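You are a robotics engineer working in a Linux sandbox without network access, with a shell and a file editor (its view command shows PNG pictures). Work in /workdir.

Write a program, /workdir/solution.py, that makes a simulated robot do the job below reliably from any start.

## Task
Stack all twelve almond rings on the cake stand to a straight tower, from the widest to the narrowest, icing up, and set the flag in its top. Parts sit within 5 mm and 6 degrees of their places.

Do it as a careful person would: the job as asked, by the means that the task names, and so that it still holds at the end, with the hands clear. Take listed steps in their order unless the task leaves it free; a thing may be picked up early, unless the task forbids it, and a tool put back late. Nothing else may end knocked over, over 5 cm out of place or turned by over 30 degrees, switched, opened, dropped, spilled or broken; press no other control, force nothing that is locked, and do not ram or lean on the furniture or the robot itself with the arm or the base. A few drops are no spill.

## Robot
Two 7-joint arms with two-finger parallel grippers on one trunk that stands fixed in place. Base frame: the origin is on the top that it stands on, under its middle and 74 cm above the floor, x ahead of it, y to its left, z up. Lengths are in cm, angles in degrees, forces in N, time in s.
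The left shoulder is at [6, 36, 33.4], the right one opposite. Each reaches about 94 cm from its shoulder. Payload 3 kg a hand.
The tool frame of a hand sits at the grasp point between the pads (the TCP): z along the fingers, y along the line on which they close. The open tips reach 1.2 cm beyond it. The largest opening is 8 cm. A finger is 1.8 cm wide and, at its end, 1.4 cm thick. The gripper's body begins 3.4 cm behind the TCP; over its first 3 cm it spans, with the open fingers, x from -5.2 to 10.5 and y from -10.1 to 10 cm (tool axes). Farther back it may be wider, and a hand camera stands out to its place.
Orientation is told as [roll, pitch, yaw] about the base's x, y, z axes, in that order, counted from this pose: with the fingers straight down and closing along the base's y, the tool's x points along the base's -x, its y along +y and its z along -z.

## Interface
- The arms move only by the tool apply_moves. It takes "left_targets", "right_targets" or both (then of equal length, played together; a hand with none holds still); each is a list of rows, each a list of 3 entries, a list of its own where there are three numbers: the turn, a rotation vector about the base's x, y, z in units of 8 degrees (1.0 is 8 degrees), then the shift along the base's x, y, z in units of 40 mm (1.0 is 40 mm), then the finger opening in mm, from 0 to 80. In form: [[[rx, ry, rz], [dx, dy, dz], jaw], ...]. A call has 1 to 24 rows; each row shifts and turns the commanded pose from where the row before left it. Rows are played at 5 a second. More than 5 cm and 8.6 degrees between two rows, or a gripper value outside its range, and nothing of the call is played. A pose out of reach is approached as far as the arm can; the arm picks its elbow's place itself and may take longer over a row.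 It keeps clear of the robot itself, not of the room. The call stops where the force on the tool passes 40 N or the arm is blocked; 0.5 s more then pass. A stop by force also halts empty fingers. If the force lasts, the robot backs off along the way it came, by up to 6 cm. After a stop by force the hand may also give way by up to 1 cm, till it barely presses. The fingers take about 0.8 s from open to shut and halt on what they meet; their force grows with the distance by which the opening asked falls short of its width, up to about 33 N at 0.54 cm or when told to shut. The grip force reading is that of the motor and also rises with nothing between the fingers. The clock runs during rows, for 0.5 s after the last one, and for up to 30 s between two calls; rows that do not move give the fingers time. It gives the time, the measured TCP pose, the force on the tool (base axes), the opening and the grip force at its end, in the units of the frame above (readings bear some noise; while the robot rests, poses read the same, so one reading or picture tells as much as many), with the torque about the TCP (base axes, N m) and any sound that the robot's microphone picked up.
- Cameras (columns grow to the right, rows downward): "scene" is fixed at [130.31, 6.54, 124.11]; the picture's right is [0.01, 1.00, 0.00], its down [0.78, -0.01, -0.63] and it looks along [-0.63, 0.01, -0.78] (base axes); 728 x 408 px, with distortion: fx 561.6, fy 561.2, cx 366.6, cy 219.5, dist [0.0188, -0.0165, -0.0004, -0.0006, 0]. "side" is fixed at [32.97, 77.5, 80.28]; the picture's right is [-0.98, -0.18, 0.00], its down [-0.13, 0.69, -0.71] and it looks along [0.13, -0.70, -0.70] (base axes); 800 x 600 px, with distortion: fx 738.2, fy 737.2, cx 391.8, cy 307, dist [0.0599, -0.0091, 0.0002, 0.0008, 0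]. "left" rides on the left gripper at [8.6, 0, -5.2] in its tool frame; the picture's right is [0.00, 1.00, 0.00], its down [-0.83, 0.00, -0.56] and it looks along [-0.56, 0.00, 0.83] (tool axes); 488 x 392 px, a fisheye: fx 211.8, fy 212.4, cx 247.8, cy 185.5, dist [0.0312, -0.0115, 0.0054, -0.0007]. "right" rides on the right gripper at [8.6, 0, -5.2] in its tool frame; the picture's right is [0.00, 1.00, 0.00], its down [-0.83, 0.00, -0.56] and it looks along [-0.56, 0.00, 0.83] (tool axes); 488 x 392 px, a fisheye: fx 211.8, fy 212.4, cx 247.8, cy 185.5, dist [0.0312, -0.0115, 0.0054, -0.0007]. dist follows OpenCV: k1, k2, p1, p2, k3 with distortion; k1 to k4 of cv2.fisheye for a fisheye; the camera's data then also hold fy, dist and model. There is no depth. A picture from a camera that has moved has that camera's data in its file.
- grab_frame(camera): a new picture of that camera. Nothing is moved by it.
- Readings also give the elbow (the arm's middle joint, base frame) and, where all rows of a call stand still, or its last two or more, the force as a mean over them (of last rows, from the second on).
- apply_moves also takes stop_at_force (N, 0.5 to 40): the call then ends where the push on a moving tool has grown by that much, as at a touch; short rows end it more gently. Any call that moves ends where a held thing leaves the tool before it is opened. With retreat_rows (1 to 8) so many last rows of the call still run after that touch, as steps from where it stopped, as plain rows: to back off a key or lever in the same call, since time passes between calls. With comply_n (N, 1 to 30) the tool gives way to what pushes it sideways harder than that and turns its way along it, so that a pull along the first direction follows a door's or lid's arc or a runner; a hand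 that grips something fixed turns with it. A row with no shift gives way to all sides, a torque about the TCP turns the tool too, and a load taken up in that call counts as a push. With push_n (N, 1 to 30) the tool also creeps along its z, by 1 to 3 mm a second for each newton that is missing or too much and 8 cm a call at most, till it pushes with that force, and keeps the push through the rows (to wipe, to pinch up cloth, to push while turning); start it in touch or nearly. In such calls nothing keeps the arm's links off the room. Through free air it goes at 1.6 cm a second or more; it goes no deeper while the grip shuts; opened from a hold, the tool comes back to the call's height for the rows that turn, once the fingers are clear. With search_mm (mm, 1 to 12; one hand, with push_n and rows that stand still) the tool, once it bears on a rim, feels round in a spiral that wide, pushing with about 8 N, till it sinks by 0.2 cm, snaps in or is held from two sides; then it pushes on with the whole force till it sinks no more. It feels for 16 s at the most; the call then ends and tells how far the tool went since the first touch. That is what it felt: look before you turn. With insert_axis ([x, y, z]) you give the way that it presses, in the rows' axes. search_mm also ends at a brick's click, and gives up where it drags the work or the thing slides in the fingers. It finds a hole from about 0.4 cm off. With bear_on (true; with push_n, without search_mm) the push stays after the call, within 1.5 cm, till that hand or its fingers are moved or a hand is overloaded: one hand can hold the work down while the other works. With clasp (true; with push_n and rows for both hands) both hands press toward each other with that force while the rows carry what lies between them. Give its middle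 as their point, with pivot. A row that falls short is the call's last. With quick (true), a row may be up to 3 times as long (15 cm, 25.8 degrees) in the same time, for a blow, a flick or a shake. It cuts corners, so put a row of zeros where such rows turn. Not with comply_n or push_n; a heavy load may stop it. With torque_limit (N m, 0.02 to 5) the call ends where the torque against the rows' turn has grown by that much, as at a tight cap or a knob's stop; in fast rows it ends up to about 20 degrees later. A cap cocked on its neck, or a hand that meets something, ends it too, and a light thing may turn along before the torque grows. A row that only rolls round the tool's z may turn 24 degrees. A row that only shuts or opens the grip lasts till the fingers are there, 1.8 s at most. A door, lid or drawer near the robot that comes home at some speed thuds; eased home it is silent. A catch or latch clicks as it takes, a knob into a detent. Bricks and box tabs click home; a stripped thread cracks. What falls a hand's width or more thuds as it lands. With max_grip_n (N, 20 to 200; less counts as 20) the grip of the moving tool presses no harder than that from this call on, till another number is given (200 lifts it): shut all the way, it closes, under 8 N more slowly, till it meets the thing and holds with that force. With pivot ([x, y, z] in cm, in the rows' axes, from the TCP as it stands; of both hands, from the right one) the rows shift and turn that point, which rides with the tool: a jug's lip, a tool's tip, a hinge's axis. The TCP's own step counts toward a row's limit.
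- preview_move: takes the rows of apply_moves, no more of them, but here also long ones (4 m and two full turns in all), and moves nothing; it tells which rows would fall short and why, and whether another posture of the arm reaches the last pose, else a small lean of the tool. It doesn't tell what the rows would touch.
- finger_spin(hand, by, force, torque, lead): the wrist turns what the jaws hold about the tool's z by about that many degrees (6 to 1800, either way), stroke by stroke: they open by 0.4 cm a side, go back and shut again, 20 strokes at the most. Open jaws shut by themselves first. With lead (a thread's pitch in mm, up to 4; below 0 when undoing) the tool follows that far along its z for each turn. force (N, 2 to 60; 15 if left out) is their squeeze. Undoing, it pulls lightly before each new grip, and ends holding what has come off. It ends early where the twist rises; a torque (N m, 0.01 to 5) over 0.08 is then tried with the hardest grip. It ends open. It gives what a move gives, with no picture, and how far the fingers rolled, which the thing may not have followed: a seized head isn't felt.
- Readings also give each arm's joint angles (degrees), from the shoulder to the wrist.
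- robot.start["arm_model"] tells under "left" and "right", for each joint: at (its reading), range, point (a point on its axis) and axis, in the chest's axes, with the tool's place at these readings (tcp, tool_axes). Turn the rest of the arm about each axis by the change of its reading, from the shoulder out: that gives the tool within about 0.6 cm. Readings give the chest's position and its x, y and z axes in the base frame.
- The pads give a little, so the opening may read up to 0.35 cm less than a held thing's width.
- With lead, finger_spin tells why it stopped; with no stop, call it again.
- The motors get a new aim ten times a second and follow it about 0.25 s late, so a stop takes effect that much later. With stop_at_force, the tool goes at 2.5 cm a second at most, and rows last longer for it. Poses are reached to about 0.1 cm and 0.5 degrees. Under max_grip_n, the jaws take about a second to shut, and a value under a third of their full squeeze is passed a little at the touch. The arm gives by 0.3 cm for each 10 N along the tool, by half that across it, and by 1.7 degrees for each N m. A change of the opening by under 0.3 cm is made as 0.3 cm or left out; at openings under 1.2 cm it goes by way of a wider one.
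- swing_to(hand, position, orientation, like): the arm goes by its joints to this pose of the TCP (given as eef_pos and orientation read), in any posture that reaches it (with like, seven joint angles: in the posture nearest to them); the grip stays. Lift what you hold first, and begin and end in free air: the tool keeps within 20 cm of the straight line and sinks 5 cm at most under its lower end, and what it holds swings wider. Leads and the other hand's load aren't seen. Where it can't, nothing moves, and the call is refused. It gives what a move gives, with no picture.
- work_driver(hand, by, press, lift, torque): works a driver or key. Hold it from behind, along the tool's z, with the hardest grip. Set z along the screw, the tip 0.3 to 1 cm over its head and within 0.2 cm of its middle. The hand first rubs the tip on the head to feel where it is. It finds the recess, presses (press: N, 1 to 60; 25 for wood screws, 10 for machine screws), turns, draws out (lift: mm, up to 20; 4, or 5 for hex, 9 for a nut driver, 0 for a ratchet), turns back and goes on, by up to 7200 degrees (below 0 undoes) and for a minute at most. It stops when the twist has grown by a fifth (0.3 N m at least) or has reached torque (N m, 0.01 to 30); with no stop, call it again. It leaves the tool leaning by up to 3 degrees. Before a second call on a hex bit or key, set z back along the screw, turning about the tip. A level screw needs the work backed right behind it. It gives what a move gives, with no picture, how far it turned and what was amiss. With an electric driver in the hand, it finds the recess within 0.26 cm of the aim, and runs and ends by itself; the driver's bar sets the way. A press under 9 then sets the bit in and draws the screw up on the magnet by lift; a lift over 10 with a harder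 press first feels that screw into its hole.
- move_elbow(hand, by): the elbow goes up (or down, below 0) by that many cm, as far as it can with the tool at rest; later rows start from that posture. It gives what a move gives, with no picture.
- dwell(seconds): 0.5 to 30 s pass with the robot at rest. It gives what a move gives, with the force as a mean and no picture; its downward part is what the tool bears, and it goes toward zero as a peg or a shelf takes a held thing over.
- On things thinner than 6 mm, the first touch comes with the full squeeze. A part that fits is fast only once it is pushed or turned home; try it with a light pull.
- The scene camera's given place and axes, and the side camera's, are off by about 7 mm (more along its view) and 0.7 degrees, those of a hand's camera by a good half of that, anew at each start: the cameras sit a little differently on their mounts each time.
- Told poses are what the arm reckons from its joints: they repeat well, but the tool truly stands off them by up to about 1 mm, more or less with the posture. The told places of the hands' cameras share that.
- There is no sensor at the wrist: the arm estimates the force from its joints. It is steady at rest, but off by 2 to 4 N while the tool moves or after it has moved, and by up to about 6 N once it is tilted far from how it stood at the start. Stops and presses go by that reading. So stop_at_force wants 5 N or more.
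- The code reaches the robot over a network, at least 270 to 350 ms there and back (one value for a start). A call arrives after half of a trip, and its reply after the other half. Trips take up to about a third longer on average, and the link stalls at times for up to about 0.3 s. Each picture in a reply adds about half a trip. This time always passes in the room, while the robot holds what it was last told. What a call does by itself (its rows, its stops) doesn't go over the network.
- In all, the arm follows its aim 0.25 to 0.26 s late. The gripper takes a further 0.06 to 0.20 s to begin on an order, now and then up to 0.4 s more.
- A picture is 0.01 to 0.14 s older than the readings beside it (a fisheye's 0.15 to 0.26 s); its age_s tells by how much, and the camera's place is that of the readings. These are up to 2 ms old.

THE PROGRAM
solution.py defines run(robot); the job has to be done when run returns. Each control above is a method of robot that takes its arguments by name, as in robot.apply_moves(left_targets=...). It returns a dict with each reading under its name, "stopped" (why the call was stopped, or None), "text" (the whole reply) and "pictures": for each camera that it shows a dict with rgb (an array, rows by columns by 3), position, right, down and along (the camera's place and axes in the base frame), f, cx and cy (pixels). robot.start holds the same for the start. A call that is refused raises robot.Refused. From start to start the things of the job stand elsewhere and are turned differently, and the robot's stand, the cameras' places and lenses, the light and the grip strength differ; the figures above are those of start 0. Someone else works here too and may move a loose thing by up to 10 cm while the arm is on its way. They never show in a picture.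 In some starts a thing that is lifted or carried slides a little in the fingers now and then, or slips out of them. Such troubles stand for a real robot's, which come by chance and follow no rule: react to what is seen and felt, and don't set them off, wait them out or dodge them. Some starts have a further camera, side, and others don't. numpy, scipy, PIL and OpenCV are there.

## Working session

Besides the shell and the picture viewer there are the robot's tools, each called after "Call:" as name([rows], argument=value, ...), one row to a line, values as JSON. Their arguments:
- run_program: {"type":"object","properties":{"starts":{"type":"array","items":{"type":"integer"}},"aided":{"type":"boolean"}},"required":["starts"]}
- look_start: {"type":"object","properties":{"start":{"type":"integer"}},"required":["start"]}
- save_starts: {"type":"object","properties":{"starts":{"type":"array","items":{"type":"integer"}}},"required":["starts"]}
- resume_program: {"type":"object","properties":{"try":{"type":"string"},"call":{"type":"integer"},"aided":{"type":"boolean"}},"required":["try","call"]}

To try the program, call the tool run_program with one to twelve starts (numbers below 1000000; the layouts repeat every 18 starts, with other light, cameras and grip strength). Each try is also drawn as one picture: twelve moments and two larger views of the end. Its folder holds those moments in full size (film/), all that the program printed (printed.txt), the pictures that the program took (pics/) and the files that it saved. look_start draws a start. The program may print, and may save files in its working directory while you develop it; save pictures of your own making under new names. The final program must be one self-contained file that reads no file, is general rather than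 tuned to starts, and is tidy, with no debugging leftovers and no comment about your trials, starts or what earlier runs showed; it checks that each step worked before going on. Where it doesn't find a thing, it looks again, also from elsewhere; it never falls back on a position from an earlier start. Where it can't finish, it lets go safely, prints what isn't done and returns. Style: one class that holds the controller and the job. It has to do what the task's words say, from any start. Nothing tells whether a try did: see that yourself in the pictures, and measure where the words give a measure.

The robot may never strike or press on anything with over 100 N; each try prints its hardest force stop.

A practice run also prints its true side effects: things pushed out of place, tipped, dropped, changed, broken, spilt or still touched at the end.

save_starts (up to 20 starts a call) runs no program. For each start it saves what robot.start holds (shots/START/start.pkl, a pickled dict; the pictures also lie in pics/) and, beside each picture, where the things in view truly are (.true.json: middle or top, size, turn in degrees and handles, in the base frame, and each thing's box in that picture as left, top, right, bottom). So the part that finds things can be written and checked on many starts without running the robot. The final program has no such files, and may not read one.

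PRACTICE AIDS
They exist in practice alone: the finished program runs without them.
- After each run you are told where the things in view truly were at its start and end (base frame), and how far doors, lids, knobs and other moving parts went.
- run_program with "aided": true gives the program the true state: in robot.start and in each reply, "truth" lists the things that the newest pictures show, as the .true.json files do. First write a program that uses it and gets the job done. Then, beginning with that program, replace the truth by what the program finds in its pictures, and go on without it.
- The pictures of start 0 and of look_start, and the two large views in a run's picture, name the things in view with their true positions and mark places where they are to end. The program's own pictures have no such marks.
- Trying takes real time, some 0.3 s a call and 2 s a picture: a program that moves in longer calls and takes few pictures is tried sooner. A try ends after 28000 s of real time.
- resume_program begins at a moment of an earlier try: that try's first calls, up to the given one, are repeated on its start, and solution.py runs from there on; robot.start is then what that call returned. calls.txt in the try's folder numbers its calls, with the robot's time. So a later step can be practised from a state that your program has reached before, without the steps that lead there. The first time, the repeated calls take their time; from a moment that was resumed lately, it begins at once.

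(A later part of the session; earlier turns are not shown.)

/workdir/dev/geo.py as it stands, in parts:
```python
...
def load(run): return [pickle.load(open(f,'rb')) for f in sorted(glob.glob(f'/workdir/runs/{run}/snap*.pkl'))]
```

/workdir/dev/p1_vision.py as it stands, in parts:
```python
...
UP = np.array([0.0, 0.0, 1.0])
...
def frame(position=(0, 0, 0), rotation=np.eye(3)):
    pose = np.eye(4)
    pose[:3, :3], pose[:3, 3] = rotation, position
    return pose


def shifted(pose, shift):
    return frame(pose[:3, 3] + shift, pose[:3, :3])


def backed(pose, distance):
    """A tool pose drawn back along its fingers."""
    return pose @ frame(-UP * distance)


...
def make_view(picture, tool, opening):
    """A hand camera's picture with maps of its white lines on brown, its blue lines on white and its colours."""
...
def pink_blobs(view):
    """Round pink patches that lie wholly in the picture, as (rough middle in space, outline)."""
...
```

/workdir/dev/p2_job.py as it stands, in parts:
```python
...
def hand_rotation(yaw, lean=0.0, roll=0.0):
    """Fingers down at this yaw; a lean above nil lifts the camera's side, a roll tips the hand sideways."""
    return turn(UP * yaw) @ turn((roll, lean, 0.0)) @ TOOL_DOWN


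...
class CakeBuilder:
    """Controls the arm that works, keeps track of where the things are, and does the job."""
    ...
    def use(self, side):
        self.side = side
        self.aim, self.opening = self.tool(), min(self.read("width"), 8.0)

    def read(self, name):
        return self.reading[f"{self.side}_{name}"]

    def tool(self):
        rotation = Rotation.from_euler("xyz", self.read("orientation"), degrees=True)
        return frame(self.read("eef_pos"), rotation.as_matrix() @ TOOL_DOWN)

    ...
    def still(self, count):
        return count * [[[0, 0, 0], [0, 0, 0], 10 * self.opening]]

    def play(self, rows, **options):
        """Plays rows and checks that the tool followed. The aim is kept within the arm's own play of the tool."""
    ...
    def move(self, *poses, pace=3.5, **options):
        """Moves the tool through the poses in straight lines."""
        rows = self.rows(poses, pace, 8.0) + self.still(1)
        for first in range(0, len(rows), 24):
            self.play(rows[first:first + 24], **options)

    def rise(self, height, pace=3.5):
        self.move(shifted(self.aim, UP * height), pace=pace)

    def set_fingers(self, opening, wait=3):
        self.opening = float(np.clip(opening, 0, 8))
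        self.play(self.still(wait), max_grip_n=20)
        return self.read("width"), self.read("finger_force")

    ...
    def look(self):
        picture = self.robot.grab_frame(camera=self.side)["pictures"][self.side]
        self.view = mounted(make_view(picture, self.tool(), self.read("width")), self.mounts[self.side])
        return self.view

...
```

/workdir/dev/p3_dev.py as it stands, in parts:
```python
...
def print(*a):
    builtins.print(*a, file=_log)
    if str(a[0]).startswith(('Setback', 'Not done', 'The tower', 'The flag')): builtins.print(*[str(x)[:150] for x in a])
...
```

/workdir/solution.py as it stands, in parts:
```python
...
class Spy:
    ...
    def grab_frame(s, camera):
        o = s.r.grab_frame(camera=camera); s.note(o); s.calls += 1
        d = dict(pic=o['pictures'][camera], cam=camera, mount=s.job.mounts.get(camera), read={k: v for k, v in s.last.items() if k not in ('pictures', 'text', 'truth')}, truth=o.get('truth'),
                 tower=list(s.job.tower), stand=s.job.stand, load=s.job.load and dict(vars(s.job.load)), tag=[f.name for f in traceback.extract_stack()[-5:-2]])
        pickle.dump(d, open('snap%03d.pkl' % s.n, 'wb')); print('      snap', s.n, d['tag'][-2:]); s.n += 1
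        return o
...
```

```bash
cd /workdir/runs; sed -n '/== flag/,$p' 038_start9/log.txt | cut -c1-190; for r in 038_start1* 024_start[458]; do echo $r $(sed -n '/== flag/,$p' $r/log.txt | grep -E 'mv#[0-9]+ t[0-9]+ 8 ' | grep -oE 'w 0\.[0-9]+ [0-9.]+' | head -2); done; grep -E "STAND|TRUE" 038_*/log.txt | grep -c STAND
```

```text
== flag
      mv#293 t473 10 [51.67, 19.6, 15.37] [-0.1, 0.1, -67.1] w 6.0 0.0 F [0.9, -0.7, 0.0] q [-10, 8, 29, 140, -7, 33, -42] pv 1
      snap 82 ['measure_flag', 'look_at']
      mv#296 t478 17 [50.14, 16.58, 15.35] [0.1, -0.2, 12.7] w 6.0 0.1 F [1.1, 0.2, 0.0] q [0, 7, 23, 141, -5, 33, 40] pv 1
      snap 83 ['measure_flag', 'look_at']
      mv#299 t486 24 [52.81, 17.27, 11.19] [0.1, 0.0, -117.2] w 2.5 0.0 F [0.2, -0.6, -0.4] q [-18, 19, 38, 136, -24, 31, -79] pv 1
      mv#300 t487 1 [52.79, 17.26, 11.18] [0.1, 0.0, -117.1] w 2.5 0.0 F [0.2, -0.6, -0.4] q [-18, 19, 38, 136, -24, 31, -79] pv 0
      snap 84 ['pick_flag', 'see_marzipan']
      mv#302 t491 12 [52.75, 17.29, 6.19] [0.1, 0.0, -117.1] w 2.5 0.0 F [0.3, -0.7, -1.4] q [-13, 27, 30, 134, -32, 26, -73] pv 0
      mv#303 t494 8 [52.74, 17.29, 6.17] [0.1, 0.0, -117.1] w 0.2 17.6 F [0.2, -0.7, -1.4] q [-13, 27, 30, 134, -32, 26, -73] pv 0
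      TRUE 6.5 [53.5, 18.8, 4.2] -> [53.5, 18.8, 7.2] tilt 0 yaw 64.0
      mv#304 t496 5 [52.76, 17.31, 9.15] [0.1, 0.0, -117.1] w 0.2 18.3 F [-0.4, -0.7, 0.1] q [-16, 22, 35, 136, -27, 28, -76] pv 0
      snap 85 ['see_held_flag', 'see_marzipan']
      TRUE 6.5 [53.5, 18.8, 7.2] -> [40.2, 7.7, 24.4] tilt 0 yaw 46.0
      mv#307 t501 14 [39.03, 6.52, 26.35] [0.0, 0.1, -135.0] w 0.2 17.6 F [-0.9, -1.3, -1.6] q [-10, -20, 51, 143, 20, 52, -108] pv 1
      snap 86 ['see_held_flag', 'see_marzipan']
      TRUE 6.5 [40.2, 7.7, 24.4] -> [40.2, 7.7, 23.3] tilt 0 yaw 46.0
      mv#309 t503 3 [39.04, 6.47, 25.26] [0.0, 0.1, -135.0] w 0.2 16.9 F [-0.6, -0.3, -1.0] q [-10, -19, 52, 144, 19, 50, -108] pv 0
      TRUE 6.5 [40.2, 7.7, 23.3] -> [40.3, 7.7, 22.0] tilt 0 yaw 46.0
      mv#310 t505 6 [39.08, 6.54, 23.9] [0.0, 0.1, -135.0] w 0.2 17.2 F [-0.5, 0.3, 0.4] q [-11, -17, 53, 145, 18, 47, -107] pv 0
      mv#311 t507 4 [39.08, 6.54, 23.91] [0.0, 0.1, -135.0] w 2.6 0.1 F [-0.5, 0.3, 0.6] q [-11, -17, 53, 145, 18, 47, -107] pv 0
      mv#312 t509 5 [38.93, 6.54, 28.98] [0.0, 0.1, -135.0] w 2.6 0.1 F [0.6, -0.7, -1.4] q [-9, -23, 49, 141, 21, 56, -109] pv 0
      mv#314 t512 11 [38.61, 9.29, 32.98] [0.0, 0.3, -84.9] w 2.6 0.0 F [0.3, 0.7, 0.1] q [-16, -34, 50, 140, 28, 66, -68] pv 1
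      snap 87 ['measure_flag', 'look_at']
      mv#317 t518 18 [36.32, 6.97, 32.98] [0.0, -0.1, -5.1] w 2.6 0.0 F [-1.4, 0.4, 1.8] q [-28, -50, 60, 139, 43, 76, 4] pv 1
      snap 88 ['measure_flag', 'look_at']
The flag sits 0.21 cm off its place.
The tower stands and the flag is set.
cpu 32.078253903
038_start10 w 0.22 19.1
038_start11 w 0.22 22.6
038_start13 w 0.23 24.0
038_start15 w 0.25 21.7
038_start16 w 0.24 19.8
024_start4 w 0.23 19.4
024_start5 w 0.23 20.1
024_start8 w 0.25 25.3
0
```

View /workdir/runs/038_start9/film.png

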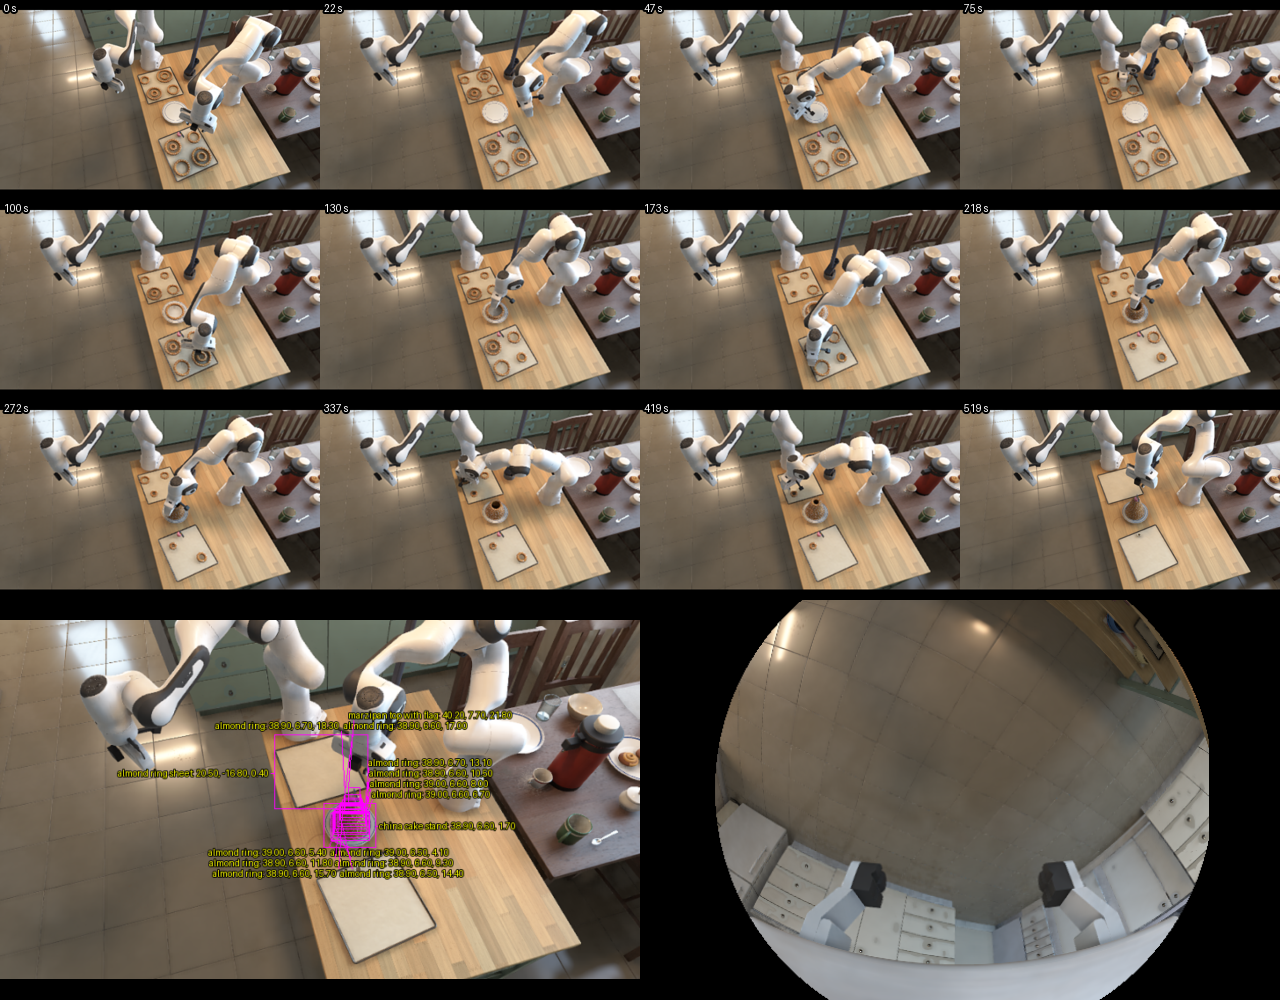

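```bash
cd /workdir/dev; cat show.py | head -30; python3 - <<'EOF'
import pickle,numpy as np,cv2
exec(open('p1_vision.py').read())
tiles=[]
for run,ns in (('038_start9',(83,84,85,86,87,88)),('038_start13',None)):
    import glob
    fs=sorted(glob.glob(f'../runs/{run}/snap*.pkl'))[-6:]
    row=[]
    for f in fs:
        d=pickle.load(open(f,'rb')); t=[t for t in d['truth'] if 'flag' in t['name']]
        v=make_view(d['pic'],np.eye(4),2)
        ys,xs=np.nonzero(v.pink); cx,cy=int(np.median(xs)),int(np.median(ys))
        im=cv2.copyMakeBorder(d['pic']['rgb'],80,80,80,80,0)[cy+10:cy+130,cx+20:cx+140]
        row.append(cv2.resize(im,(240,240),interpolation=cv2.INTER_CUBIC)); print(run,f[-7:-4],t and {k:x for k,x in t[0].items() if k not in('name','box')})
    tiles.append(np.hstack(row))
cv2.imwrite('../my/flag9.png',np.vstack(tiles)[...,::-1])
EOF
```

```text
from t6 import *
import sys
def snap(run,n): 
    d=pickle.load(open(glob.glob(f'/workdir/runs/{run}/snap{n:03d}.pkl')[0],'rb')); h=d['cam']
    v=mounted(make_view(d['pic'],toolpose(d['read'],h),d['read'][h+'_width']),d['mount']); return d,v
def tr(d):
    return {round(t['size'][0],1):t for t in d['truth'] or [] if 'size' in t}
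def draw(d,v,items=(),scale=2):
    im=cv2.resize(d['pic']['rgb'][...,::-1],None,fx=scale,fy=scale,interpolation=cv2.INTER_CUBIC).copy()
    for P,col in items:
        for x,y in (project(v,P)+.5)*scale-.5: cv2.circle(im,(int(round(x)),int(round(y))),1,col,-1)
    return im
if __name__=='__main__':
    ims=[draw(*snap(sys.argv[1],int(n)),scale=2 if len(sys.argv)<5 else 1) for n in sys.argv[2:]]
    k=2 if len(ims)<3 else 3
    while len(ims)>k and len(ims)%k: ims.append(ims[0]*0)
    cv2.imwrite('../my/show.png',np.vstack([np.hstack(ims[i:i+k]) for i in range(0,len(ims),k)]))
038_start9 083 {'centre': [53.7, 18.7, 4.2], 'size': [6.5, 3.2, 7.6], 'yaw': 63.0, 'tilt': 0, 'foot_top_z': [0.4, 8.0]}
038_start9 084 {'centre': [53.7, 18.7, 4.2], 'size': [6.5, 3.2, 7.6], 'yaw': 63.0, 'tilt': 0, 'foot_top_z': [0.4, 8.0]}
038_start9 085 {'centre': [53.5, 18.8, 7.2], 'size': [6.5, 3.2, 7.6], 'yaw': 64.0, 'tilt': 0, 'foot_top_z': [3.4, 11.0]}
038_start9 086 {'centre': [40.2, 7.7, 24.4], 'size': [6.5, 3.2, 7.6], 'yaw': 46.0, 'tilt': 0, 'foot_top_z': [20.6, 28.2]}
038_start9 087 {'centre': [40.2, 7.7, 21.8], 'size': [6.5, 3.2, 7.6], 'yaw': 46.0, 'tilt': 1, 'foot_top_z': [18.0, 25.6]}
038_start9 088 {'centre': [40.2, 7.7, 21.8], 'size': [6.5, 3.2, 7.6], 'yaw': 46.0, 'tilt': 1, 'foot_top_z': [18.0, 25.6]}
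038_start13 073 {'centre': [51.0, 20.5, 4.2], 'size': [6.5, 3.2, 7.6], 'yaw': 57.0, 'tilt': 0, 'foot_top_z': [0.4, 8.0]}
038_start13 074 {'centre': [51.0, 20.5, 4.2], 'size': [6.5, 3.2, 7.6], 'yaw': 57.0, 'tilt': 0, 'foot_top_z': [0.4, 8.0]}
038_start13 075 {'centre': [50.8, 20.6, 7.2], 'size': [6.5, 3.2, 7.6], 'yaw': 58.0, 'tilt': 0, 'foot_top_z': [3.4, 11.0]}
038_start13 076 {'centre': [37.4, 13.0, 24.6], 'size': [6.5, 3.2, 7.6], 'yaw': 48.0, 'tilt': 0, 'foot_top_z': [20.8, 28.4]}
038_start13 077 {'centre': [37.4, 13.0, 21.8], 'size': [6.5, 3.2, 7.6], 'yaw': 48.0, 'tilt': 1, 'foot_top_z': [18.0, 25.7]}
038_start13 078 {'centre': [37.4, 13.0, 21.8], 'size': [6.5, 3.2, 7.6], 'yaw': 48.0, 'tilt': 1, 'foot_top_z': [18.0, 25.7]}
```

View /workdir/my/flag9.png

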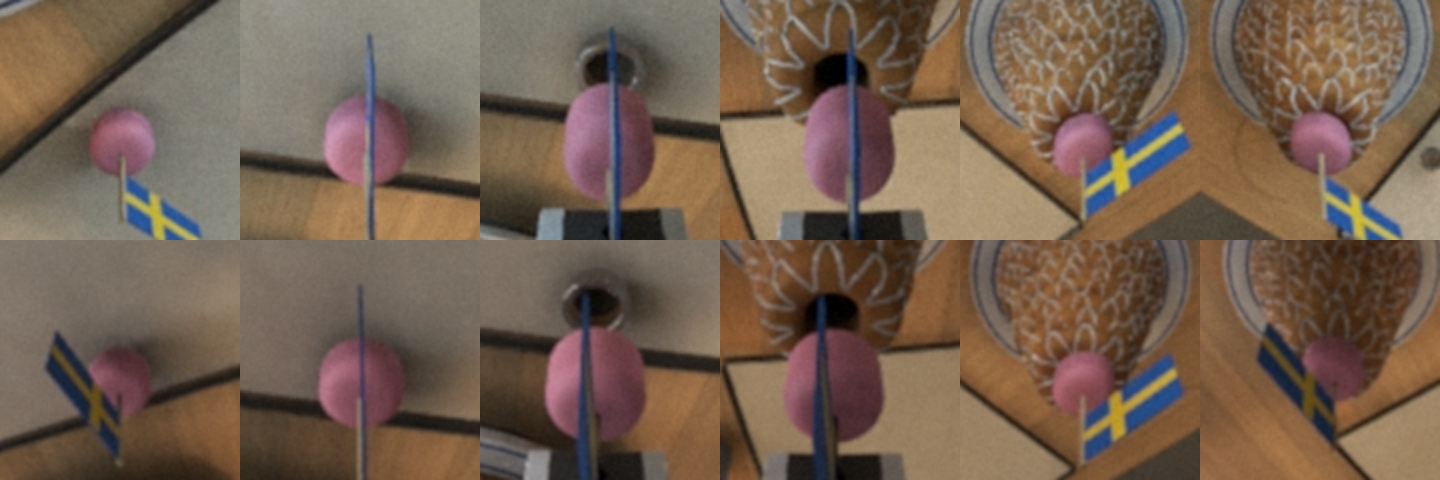

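```bash
cd /workdir/dev; cat > e18.py <<'EOF'
def run(robot):
    s = CakeBuilder(robot); s.use('left')
    def width():
        v = s.look(); b = max(pink_blobs(v), key=lambda b: b[1][0] + b[1][12], default=None)
        return None if b is None else (round(b[1][0] + b[1][12], 1), round(b[1][6] + b[1][18], 1))
    print('before', width())
    for ask in PLAN:
        out = []
        for k in range(4):
            if k: s.set_fingers(1.3, 2)
            out.append(s.set_fingers(ask, 4))
        a = width(); s.set_fingers(1.3, 2)
        print(ask, out, 'shut', a, 'open', width())
EOF
cat p1_vision.py p2_job.py e18.py > ../solution.py; echo 'PLAN=[.34,.3,.26,.22,.18,.14,.1,.05]' >> ../solution.py
```

```text
(no output)
```

Call:
resume_program(try="038_start9", call=302, aided=true)

```text
start 9: the program crashed; ended at 561 s after 44 calls; force stops 0; side effects: ringcake flag broken; ringcake flag is still touched; picture: runs/039_start9/film.png
truly, at the start (base frame, cm): china cake stand middle [38.9, 6.6, 1.7], turned 51.0 degrees; almond ring middle [11.1, -17.5, 1.1], turned 49.0 degrees; almond ring middle [59.3, 37.1, 1.1], turned 90.0 degrees; almond ring middle [30.9, -15.8, 1.1], turned 123.0 degrees; almond ring middle [62.8, 17.7, 1.1], turned 164.0 degrees; almond ring middle [72.1, 29.2, 1.1], turned -159.0 degrees; almond ring middle [20.1, -4.7, 1.1], turned -126.0 degrees; almond ring middle [49.2, 26.9, 1.1], turned -85.0 degrees; almond ring middle [23.2, -29.5, 1.1], turned -141.0 degrees; almond ring middle [11.1, -17.5, 1.1], turned -15.0 degrees; almond ring middle [59.3, 37.1, 1.1], turned 26.0 degrees; almond ring middle [30.9, -15.8, 1.1], turned 59.0 degrees; almond ring middle [62.8, 17.7, 1.1], turned 100.0 degrees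; marzipan top with flag middle [53.7, 18.7, 4.2], turned 63.0 degrees; almond ring tray middle [60.4, 27.2, 0.7], turned 53.0 degrees
truly, at the end (base frame, cm): china cake stand middle [38.9, 6.6, 1.7], turned 51.0 degrees; almond ring middle [39.0, 6.5, 4.1], turned 100.0 degrees; almond ring middle [39.0, 6.6, 5.4], turned 49.0 degrees; almond ring middle [39.0, 6.6, 6.7], turned 150.0 degrees; almond ring middle [39.0, 6.6, 8.0], turned 142.0 degrees; almond ring middle [38.9, 6.6, 9.3], turned 171.0 degrees; almond ring middle [38.9, 6.6, 10.5], turned -101.0 degrees; almond ring middle [38.9, 6.6, 11.8], turned -120.0 degrees; almond ring middle [38.9, 6.7, 13.1], turned -110.0 degrees; almond ring middle [38.9, 6.5, 14.4], turned 32.0 degrees; almond ring middle [38.9, 6.6, 15.7], turned -20.0 degrees; almond ring middle [38.9, 6.6, 17.0], turned 78.0 degrees; almond ring middle [38.9, 6.7, 18.3], turned 85.0 degrees; marzipan top with flag middle [53.5, 18.8, 4.2], turned 64.0 degrees; almond ring tray middle [60.4, 27.2, 0.7], turned 53.0 degrees; chocolate ball middle [53.5, 26.0, -34.1], turned 45.0 degrees
before (np.float64(56.6), np.float64(56.6))
0.34 [(0.3, 0.0), (0.42, 0.1), (0.3, 0.0), (0.42, 0.1)] shut (np.float64(56.6), np.float64(56.6)) open (np.float64(56.6), np.float64(57.6))
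0.3 [(0.3, 0.0), (0.42, 0.2), (0.25, 1.2), (0.25, 0.8)] shut (np.float64(55.6), np.float64(56.6)) open (np.float64(56.6), np.float64(56.6))
0.26 [(0.25, 1.0), (0.25, 1.6), (0.25, 1.1), (0.25, 1.1)] shut (np.float64(55.6), np.float64(55.6)) open (np.float64(56.6), np.float64(55.6))
0.22 [(0.25, 2.4), (0.25, 8.2), (0.25, 2.8), (0.25, 2.1)] shut (np.float64(55.6), np.float64(56.6)) open (np.float64(56.6), np.float64(56.6))
Traceback (most recent call last):
  File "solution.py", line 1301, in run
    out.append(s.set_fingers(ask, 4))
               ~~~~~~~~~~~~~^^^^^^^^
  File "solution.py", line 781, in set_fingers
    self.play(self.still(wait), max_grip_n=20)
    ~~~~~~~~~^^^^^^^^^^^^^^^^^^^^^^^^^^^^^^^^^
  File "solution.py", line 768, in play
    raise Setback(f"the move was cut short ({self.reading['stopped'] or 'out of reach'})")
<run_path>.Setback: the move was cut short (stopped in row 4 (left hand): the held thing left the tool; the commanded pose is now the measured one)
```

```bash
cd /workdir/runs/039_start9; ls . film pics | head -50; tail -8 calls.txt; python3 - <<'EOF'
import cv2,glob,numpy as np
im=cv2.imread('film.png'); print(im.shape)
f=sorted(glob.glob('film/*')); print([cv2.imread(x).shape for x in f[-3:]])
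cv2.imwrite('../../my/a.png',im[600:])
EOF
```

```text
.:
calls.txt
film
film.png
pics
printed.txt
solution.py

film:
00_0s.png
01_22s.png
02_52s.png
03_81s.png
04_107s.png
05_137s.png
06_184s.png
07_230s.png
08_287s.png
09_355s.png
10_469s.png
11_561s.png

pics:
347_left.json
347_left.png
356_left.json
356_left.png
358_left.json
358_left.png
367_left.json
367_left.png
369_left.json
369_left.png
377_left.json
377_left.png
379_left.json
379_left.png
388_left.json
388_left.png
390_left.json
390_left.png
339 550.3 s apply_moves
340 552.5 s apply_moves
341 552.8 s grab_frame
342 554.5 s apply_moves
343 554.8 s grab_frame
344 557.3 s apply_moves
345 558.8 s apply_moves
346 561.3 s apply_moves
(1000, 1280, 3)
[(400, 640, 3), (400, 640, 3), (400, 640, 3)]
```

View /workdir/my/a.png

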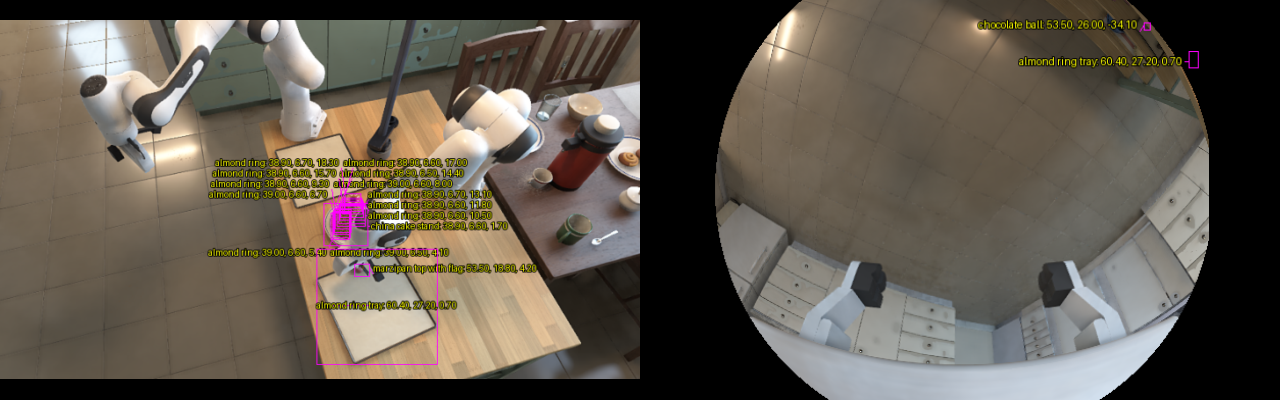

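```bash
cd /workdir/dev; cat > e18.py <<'EOF'
def run(robot):
    s = CakeBuilder(robot); s.use('left')
    def width():
        v = s.look(); b = max(pink_blobs(v), key=lambda b: b[1][0] + b[1][12], default=None)
        return None if b is None else round(float(b[1][0] + b[1][12]), 1)
    print('before', width())
    for ask, n in PLAN:
        out = []
        for k in range(n):
            try: s.set_fingers(ask, 4)
            except Setback as e: out.append('STOP')
            r = (s.read('width'), s.read('finger_force'))
            with suppress(Setback): s.set_fingers(2.0, 2)
            out.append((*r, width()))
        print(ask, out)
EOF
cat p1_vision.py p2_job.py e18.py > ../solution.py; echo 'PLAN=[(.1,10),(.05,4),(0,4)]' >> ../solution.py
```

```text
(no output)
```

Call:
resume_program(try="038_start9", call=302, aided=true)

```text
start 9: the program ran to its end; ended at 578 s after 55 calls; force stops 0; side effects: ringcake flag broken; picture: runs/040_start9/film.png
truly, at the start (base frame, cm): china cake stand middle [38.9, 6.6, 1.7], turned 51.0 degrees; almond ring middle [11.1, -17.5, 1.1], turned 49.0 degrees; almond ring middle [59.3, 37.1, 1.1], turned 90.0 degrees; almond ring middle [30.9, -15.8, 1.1], turned 123.0 degrees; almond ring middle [62.8, 17.7, 1.1], turned 164.0 degrees; almond ring middle [72.1, 29.2, 1.1], turned -159.0 degrees; almond ring middle [20.1, -4.7, 1.1], turned -126.0 degrees; almond ring middle [49.2, 26.9, 1.1], turned -85.0 degrees; almond ring middle [23.2, -29.5, 1.1], turned -141.0 degrees; almond ring middle [11.1, -17.5, 1.1], turned -15.0 degrees; almond ring middle [59.3, 37.1, 1.1], turned 26.0 degrees; almond ring middle [30.9, -15.8, 1.1], turned 59.0 degrees; almond ring middle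 [62.8, 17.7, 1.1], turned 100.0 degrees; marzipan top with flag middle [53.7, 18.7, 4.2], turned 63.0 degrees; almond ring tray middle [60.4, 27.2, 0.7], turned 53.0 degrees
truly, at the end (base frame, cm): china cake stand middle [38.9, 6.6, 1.7], turned 51.0 degrees; almond ring middle [39.0, 6.5, 4.1], turned 100.0 degrees; almond ring middle [39.0, 6.6, 5.4], turned 49.0 degrees; almond ring middle [39.0, 6.6, 6.7], turned 150.0 degrees; almond ring middle [39.0, 6.6, 8.0], turned 142.0 degrees; almond ring middle [38.9, 6.6, 9.3], turned 171.0 degrees; almond ring middle [38.9, 6.6, 10.5], turned -101.0 degrees; almond ring middle [38.9, 6.6, 11.8], turned -120.0 degrees; almond ring middle [38.9, 6.7, 13.1], turned -110.0 degrees; almond ring middle [38.9, 6.5, 14.4], turned 32.0 degrees; almond ring middle [38.9, 6.6, 15.7], turned -20.0 degrees; almond ring middle [38.9, 6.6, 17.0], turned 78.0 degrees; almond ring middle [38.9, 6.7, 18.3], turned 85.0 degrees; marzipan top with flag middle [53.5, 18.7, 4.2], turned 63.0 degrees; almond ring tray middle [60.4, 27.2, 0.7], turned 53.0 degrees; chocolate ball middle [53.5, 26.0, -34.1], turned 45.0 degrees
before 55.6
0.1 [(0.2, 17.9, 46.6), (0.2, 18.6, 47.6), (0.2, 18.1, 46.6), (0.2, 18.6, 47.6), (0.2, 18.3, 46.6), (0.2, 18.2, 47.6), (0.2, 18.2, 46.6), (0.2, 18.4, 46.6), (0.2, 18.3, 47.6), (0.2, 18.6, 46.6)]
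0.05 [(0.2, 18.7, 46.6), (0.2, 17.9, 46.6), (0.2, 18.2, 47.6), (0.2, 18.1, 46.6)]
0 [(0.2, 18.4, 47.6), (0.2, 18.2, 47.6), (0.2, 18.4, 46.6), (0.2, 18.2, 46.6)]
```

```bash
cd /workdir/dev; cat > e18.py <<'EOF'
import collections
def run(robot):
    s = CakeBuilder(robot); s.use('left'); rng = np.random.default_rng(1)
    def width():
        v = s.look(); b = max(pink_blobs(v), key=lambda b: b[1][0] + b[1][12], default=None)
        return None if b is None else round(float(b[1][0] + b[1][12]), 1)
    print('before', width())
    for ask, wide, n in PLAN:
        out = collections.Counter()
        for k in range(n):
            s.opening = wide; rows = s.still(2); s.opening = ask; rows += s.still(3)
            try: s.play(rows, max_grip_n=20)
            except Setback as e: out['STOP'] += 1
            out[(s.read('width'), round(s.read('finger_force')))] += 1
        with suppress(Setback): s.set_fingers(2.0, 2)
        print(ask, wide, sorted(out.items(), key=str), width())
EOF
cat p1_vision.py p2_job.py e18.py > ../solution.py; echo 'PLAN=[(.26,2.5,30),(.24,2.5,50),(.24,1.3,30),(.22,2.5,50),(.2,2.5,30),(.18,2.5,15),(.14,2.5,10)]' >> ../solution.py
```

```text
(no output)
```

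Call:
resume_program(try="038_start9", call=302, aided=true)

```text
start 9: the program ran to its end; ended at 1193 s after 230 calls; force stops 0; side effects: ringcake flag broken; picture: runs/041_start9/film.png
truly, at the start (base frame, cm): china cake stand middle [38.9, 6.6, 1.7], turned 51.0 degrees; almond ring middle [11.1, -17.5, 1.1], turned 49.0 degrees; almond ring middle [59.3, 37.1, 1.1], turned 90.0 degrees; almond ring middle [30.9, -15.8, 1.1], turned 123.0 degrees; almond ring middle [62.8, 17.7, 1.1], turned 164.0 degrees; almond ring middle [72.1, 29.2, 1.1], turned -159.0 degrees; almond ring middle [20.1, -4.7, 1.1], turned -126.0 degrees; almond ring middle [49.2, 26.9, 1.1], turned -85.0 degrees; almond ring middle [23.2, -29.5, 1.1], turned -141.0 degrees; almond ring middle [11.1, -17.5, 1.1], turned -15.0 degrees; almond ring middle [59.3, 37.1, 1.1], turned 26.0 degrees; almond ring middle [30.9, -15.8, 1.1], turned 59.0 degrees; almond ring middle [62.8, 17.7, 1.1], turned 100.0 degrees; marzipan top with flag middle [53.7, 18.7, 4.2], turned 63.0 degrees; almond ring tray middle [60.4, 27.2, 0.7], turned 53.0 degrees
truly, at the end (base frame, cm): china cake stand middle [38.9, 6.6, 1.7], turned 51.0 degrees; almond ring middle [39.0, 6.5, 4.1], turned 100.0 degrees; almond ring middle [39.0, 6.6, 5.4], turned 49.0 degrees; almond ring middle [39.0, 6.6, 6.7], turned 150.0 degrees; almond ring middle [39.0, 6.6, 8.0], turned 142.0 degrees; almond ring middle [38.9, 6.6, 9.3], turned 171.0 degrees; almond ring middle [38.9, 6.6, 10.5], turned -101.0 degrees; almond ring middle [38.9, 6.6, 11.8], turned -120.0 degrees; almond ring middle [38.9, 6.7, 13.1], turned -110.0 degrees; almond ring middle [38.9, 6.5, 14.4], turned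 32.0 degrees; almond ring middle [38.9, 6.6, 15.7], turned -20.0 degrees; almond ring middle [38.9, 6.6, 17.0], turned 78.0 degrees; almond ring middle [38.9, 6.7, 18.3], turned 85.0 degrees; marzipan top with flag middle [53.7, 18.7, 4.2], turned 57.0 degrees; almond ring tray middle [60.3, 27.2, 0.7], turned 53.0 degrees; chocolate ball middle [53.5, 26.0, -34.1], turned 45.0 degrees
before 55.6
0.26 2.5 [((0.25, 1), 4), ((0.25, 2), 4), ((0.25, 3), 1), ((0.3, 0), 8), ((0.35, 0), 1), ((0.4, 0), 3), ((0.42, 0), 9)] 56.6
0.24 2.5 [('STOP', 2), ((0.25, 0), 1), ((0.25, 1), 9), ((0.25, 2), 14), ((0.25, 3), 5), ((0.25, 4), 2), ((0.25, 5), 1), ((0.25, 6), 1), ((0.3, 0), 2), ((0.35, 0), 6), ((0.38, 0), 1), ((0.4, 0), 7), ((0.42, 0), 1)] None
0.24 1.3 [((0.25, 1), 5), ((0.25, 2), 4), ((0.25, 5), 1), ((0.25, 6), 2), ((0.3, 0), 7), ((0.33, 0), 2), ((0.35, 0), 1), ((0.4, 0), 4), ((0.42, 0), 4)] None
0.22 2.5 [('STOP', 1), ((0.23, 4), 5), ((0.23, 5), 4), ((0.23, 6), 4), ((0.25, 0), 5), ((0.25, 1), 4), ((0.25, 12), 1), ((0.25, 2), 2), ((0.25, 3), 3), ((0.25, 4), 2), ((0.25, 9), 1), ((0.28, 0), 6), ((0.3, 0), 5), ((0.33, 0), 2), ((0.35, 0), 2), ((0.38, 0), 3), ((0.4, 0), 1)] None
0.2 2.5 [((0.23, 16), 1), ((0.23, 4), 8), ((0.23, 5), 12), ((0.23, 6), 3), ((0.25, 0), 3), ((0.25, 1), 1), ((0.25, 2), 1), ((0.28, 0), 1)] None
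0.18 2.5 [((0.2, 14), 1), ((0.2, 2), 2), ((0.2, 6), 4), ((0.2, 7), 1), ((0.2, 8), 4), ((0.2, 9), 1), ((0.23, 10), 1), ((0.28, 0), 1)] None
0.14 2.5 [((0.2, 18), 9), ((0.2, 19), 1)] None
```

```bash
cd /workdir/dev; cat > e19.py <<'EOF'
import collections
def run(robot):
    s = CakeBuilder(robot); s.use('left'); rng = np.random.default_rng(1)
    def width():
        v = s.look(); ys, xs = np.nonzero(v.pink[150:330, 170:330]); return int(np.ptp(xs)), int(np.ptp(ys))
    centre = s.tool()[:3, 3] - UP * 4.2
    s.opening = 4.2; s.rise(8)
    R = hand_rotation(YAW, LEAN)
    g = frame(centre + UP * 0.5 - R[:, 2] * 0.9, R)
    s.move(shifted(backed(g, 5), UP * 6)); s.move(backed(g, 5))
    s.move(g, pace=.5, stop_at_force=8)
    print('before', width(), s.read('eef_pos'), s.read('joint angles'), [t for t in s.robot.grab_frame(camera='left')['truth'] if 'flag' in t['name']][0]['centre'])
    for ask, wide, n in PLAN:
        out = []
        for k in range(n):
            s.opening = wide; rows = s.still(2); s.opening = ask; rows += s.still(3)
            try: s.play(rows, max_grip_n=20)
            except Setback as e: out.append('STOP')
            out.append('%.2f/%.0f' % (s.read('width'), s.read('finger_force')))
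        with suppress(Setback): s.set_fingers(4.2, 2)
        print(ask, ' '.join(out) if n < 12 else sorted(collections.Counter(out).items()), width())
EOF
cat p1_vision.py p2_job.py e19.py > ../solution.py; echo 'YAW=-90; LEAN=50; PLAN=[(a,4.2,5) for a in (3.15,3.1,3.05,3.0,2.95,2.9,2.85,2.8,2.7)]' >> ../solution.py
```

```text
(no output)
```

Call:
resume_program(try="038_start9", call=302, aided=true)

```text
start 9: the program crashed; ended at 497 s after 3 calls; force stops 1, the hardest at 40 N; side effects: ringcake ring4 is still touched; picture: runs/042_start9/film.png
truly, at the start (base frame, cm): china cake stand middle [38.9, 6.6, 1.7], turned 51.0 degrees; almond ring middle [11.1, -17.5, 1.1], turned 49.0 degrees; almond ring middle [59.3, 37.1, 1.1], turned 90.0 degrees; almond ring middle [30.9, -15.8, 1.1], turned 123.0 degrees; almond ring middle [62.8, 17.7, 1.1], turned 164.0 degrees; almond ring middle [72.1, 29.2, 1.1], turned -159.0 degrees; almond ring middle [20.1, -4.7, 1.1], turned -126.0 degrees; almond ring middle [49.2, 26.9, 1.1], turned -85.0 degrees; almond ring middle [23.2, -29.5, 1.1], turned -141.0 degrees; almond ring middle [11.1, -17.5, 1.1], turned -15.0 degrees; almond ring middle [59.3, 37.1, 1.1], turned 26.0 degrees; almond ring middle [30.9, -15.8, 1.1], turned 59.0 degrees; almond ring middle [62.8, 17.7, 1.1], turned 100.0 degrees; marzipan top with flag middle [53.7, 18.7, 4.2], turned 63.0 degrees; almond ring tray middle [60.4, 27.2, 0.7], turned 53.0 degrees
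truly, at the end (base frame, cm): china cake stand middle [38.9, 6.6, 1.7], turned 51.0 degrees; almond ring middle [39.0, 6.5, 4.1], turned 100.0 degrees; almond ring middle [39.0, 6.6, 5.4], turned 49.0 degrees; almond ring middle [39.0, 6.6, 6.7], turned 150.0 degrees; almond ring middle [39.0, 6.6, 8.0], turned 142.0 degrees; almond ring middle [38.8, 6.6, 9.3], turned 171.0 degrees; almond ring middle [37.7, 6.2, 10.5], turned -101.0 degrees; almond ring middle [37.2, 6.0, 11.8], turned -119.0 degrees; almond ring middle [37.1, 6.0, 13.1], turned -109.0 degrees; almond ring middle [37.2, 5.9, 14.4], turned 33.0 degrees; almond ring middle [37.2, 6.0, 15.7], turned -19.0 degrees; almond ring middle [37.2, 6.1, 17.0], turned 79.0 degrees; almond ring middle [37.3, 6.1, 18.3], turned 86.0 degrees; marzipan top with flag middle [53.7, 18.7, 4.2], turned 63.0 degrees; almond ring tray middle [60.4, 27.2, 0.7], turned 53.0 degrees; almond ring sheet middle [20.5, -16.8, 0.4], turned 49.0 degrees
Traceback (most recent call last):
  File "solution.py", line 1300, in run
    s.move(shifted(backed(g, 5), UP * 6)); s.move(backed(g, 5))
                                           ~~~~~~^^^^^^^^^^^^^^
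  File "solution.py", line 774, in move
    self.play(rows[first:first + 24], **options)
    ~~~~~~~~~^^^^^^^^^^^^^^^^^^^^^^^^^^^^^^^^^^^
  File "solution.py", line 768, in play
    raise Setback(f"the move was cut short ({self.reading['stopped'] or 'out of reach'})")
<run_path>.Setback: the move was cut short (stopped in row 3 (left hand): the force on the tool passed its limit at 40 N (the readings are from after the stop); the commanded pose is now the measured one)
```

```bash
cd /workdir/dev; cat p1_vision.py p2_job.py e19.py > ../solution.py; echo 'YAW=-25; LEAN=50; PLAN=[(a,4.2,5) for a in (3.15,3.1,3.05,3.0,2.95,2.9,2.85,2.8,2.7)]' >> ../solution.py
```

```text
(no output)
```

Call:
resume_program(try="038_start9", call=302, aided=true)

```text
start 9: the program ran to its end; ended at 640 s after 69 calls; force stops 0; side effects: ringcake flag broken; picture: runs/043_start9/film.png
truly, at the start (base frame, cm): china cake stand middle [38.9, 6.6, 1.7], turned 51.0 degrees; almond ring middle [11.1, -17.5, 1.1], turned 49.0 degrees; almond ring middle [59.3, 37.1, 1.1], turned 90.0 degrees; almond ring middle [30.9, -15.8, 1.1], turned 123.0 degrees; almond ring middle [62.8, 17.7, 1.1], turned 164.0 degrees; almond ring middle [72.1, 29.2, 1.1], turned -159.0 degrees; almond ring middle [20.1, -4.7, 1.1], turned -126.0 degrees; almond ring middle [49.2, 26.9, 1.1], turned -85.0 degrees; almond ring middle [23.2, -29.5, 1.1], turned -141.0 degrees; almond ring middle [11.1, -17.5, 1.1], turned -15.0 degrees; almond ring middle [59.3, 37.1, 1.1], turned 26.0 degrees; almond ring middle [30.9, -15.8, 1.1], turned 59.0 degrees; almond ring middle [62.8, 17.7, 1.1], turned 100.0 degrees; marzipan top with flag middle [53.7, 18.7, 4.2], turned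 63.0 degrees; almond ring tray middle [60.4, 27.2, 0.7], turned 53.0 degrees
truly, at the end (base frame, cm): china cake stand middle [38.9, 6.6, 1.7], turned 51.0 degrees; almond ring middle [39.0, 6.5, 4.1], turned 100.0 degrees; almond ring middle [39.0, 6.6, 5.4], turned 49.0 degrees; almond ring middle [39.0, 6.6, 6.7], turned 150.0 degrees; almond ring middle [39.0, 6.6, 8.0], turned 142.0 degrees; almond ring middle [38.9, 6.6, 9.3], turned 171.0 degrees; almond ring middle [38.9, 6.6, 10.5], turned -101.0 degrees; almond ring middle [38.9, 6.6, 11.8], turned -120.0 degrees; almond ring middle [38.9, 6.7, 13.1], turned -110.0 degrees; almond ring middle [38.9, 6.5, 14.4], turned 32.0 degrees; almond ring middle [38.9, 6.6, 15.7], turned -20.0 degrees; almond ring middle [38.9, 6.6, 17.0], turned 78.0 degrees; almond ring middle [38.9, 6.7, 18.3], turned 85.0 degrees; marzipan top with flag middle [53.7, 18.5, 4.2], turned 59.0 degrees; almond ring tray middle [60.4, 27.2, 0.7], turned 53.0 degrees; chocolate ball middle [53.5, 26.0, -34.1], turned 45.0 degrees
before (68, 68) [53.39, 16.96, 3.03] [8.1, 53.1, 17.8, 87.5, -13.7, 92.1, 6.6] [53.7, 18.7, 4.2]
3.15 3.10/0 3.12/1 3.15/0 3.15/0 3.20/0 (68, 68)
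3.1 3.10/1 3.10/1 3.10/1 3.10/0 3.15/0 (68, 67)
3.05 3.08/2 2.95/6 3.08/2 2.95/7 STOP 3.05/2 (67, 67)
3.0 2.95/7 3.00/0 3.00/0 3.00/0 3.00/0 (65, 68)
2.95 2.95/2 2.95/1 2.98/0 2.98/0 2.98/0 (65, 67)
2.9 2.92/1 2.90/1 3.05/0 3.08/0 2.90/2 (65, 67)
2.85 3.00/0 2.90/2 3.00/0 3.00/0 3.00/0 (64, 67)
2.8 STOP 2.80/5 STOP 2.80/5 2.83/4 2.83/4 2.83/5 (65, 68)
2.7 STOP 2.45/33 2.75/1 2.62/7 2.75/1 2.73/2 (61, 68)
```

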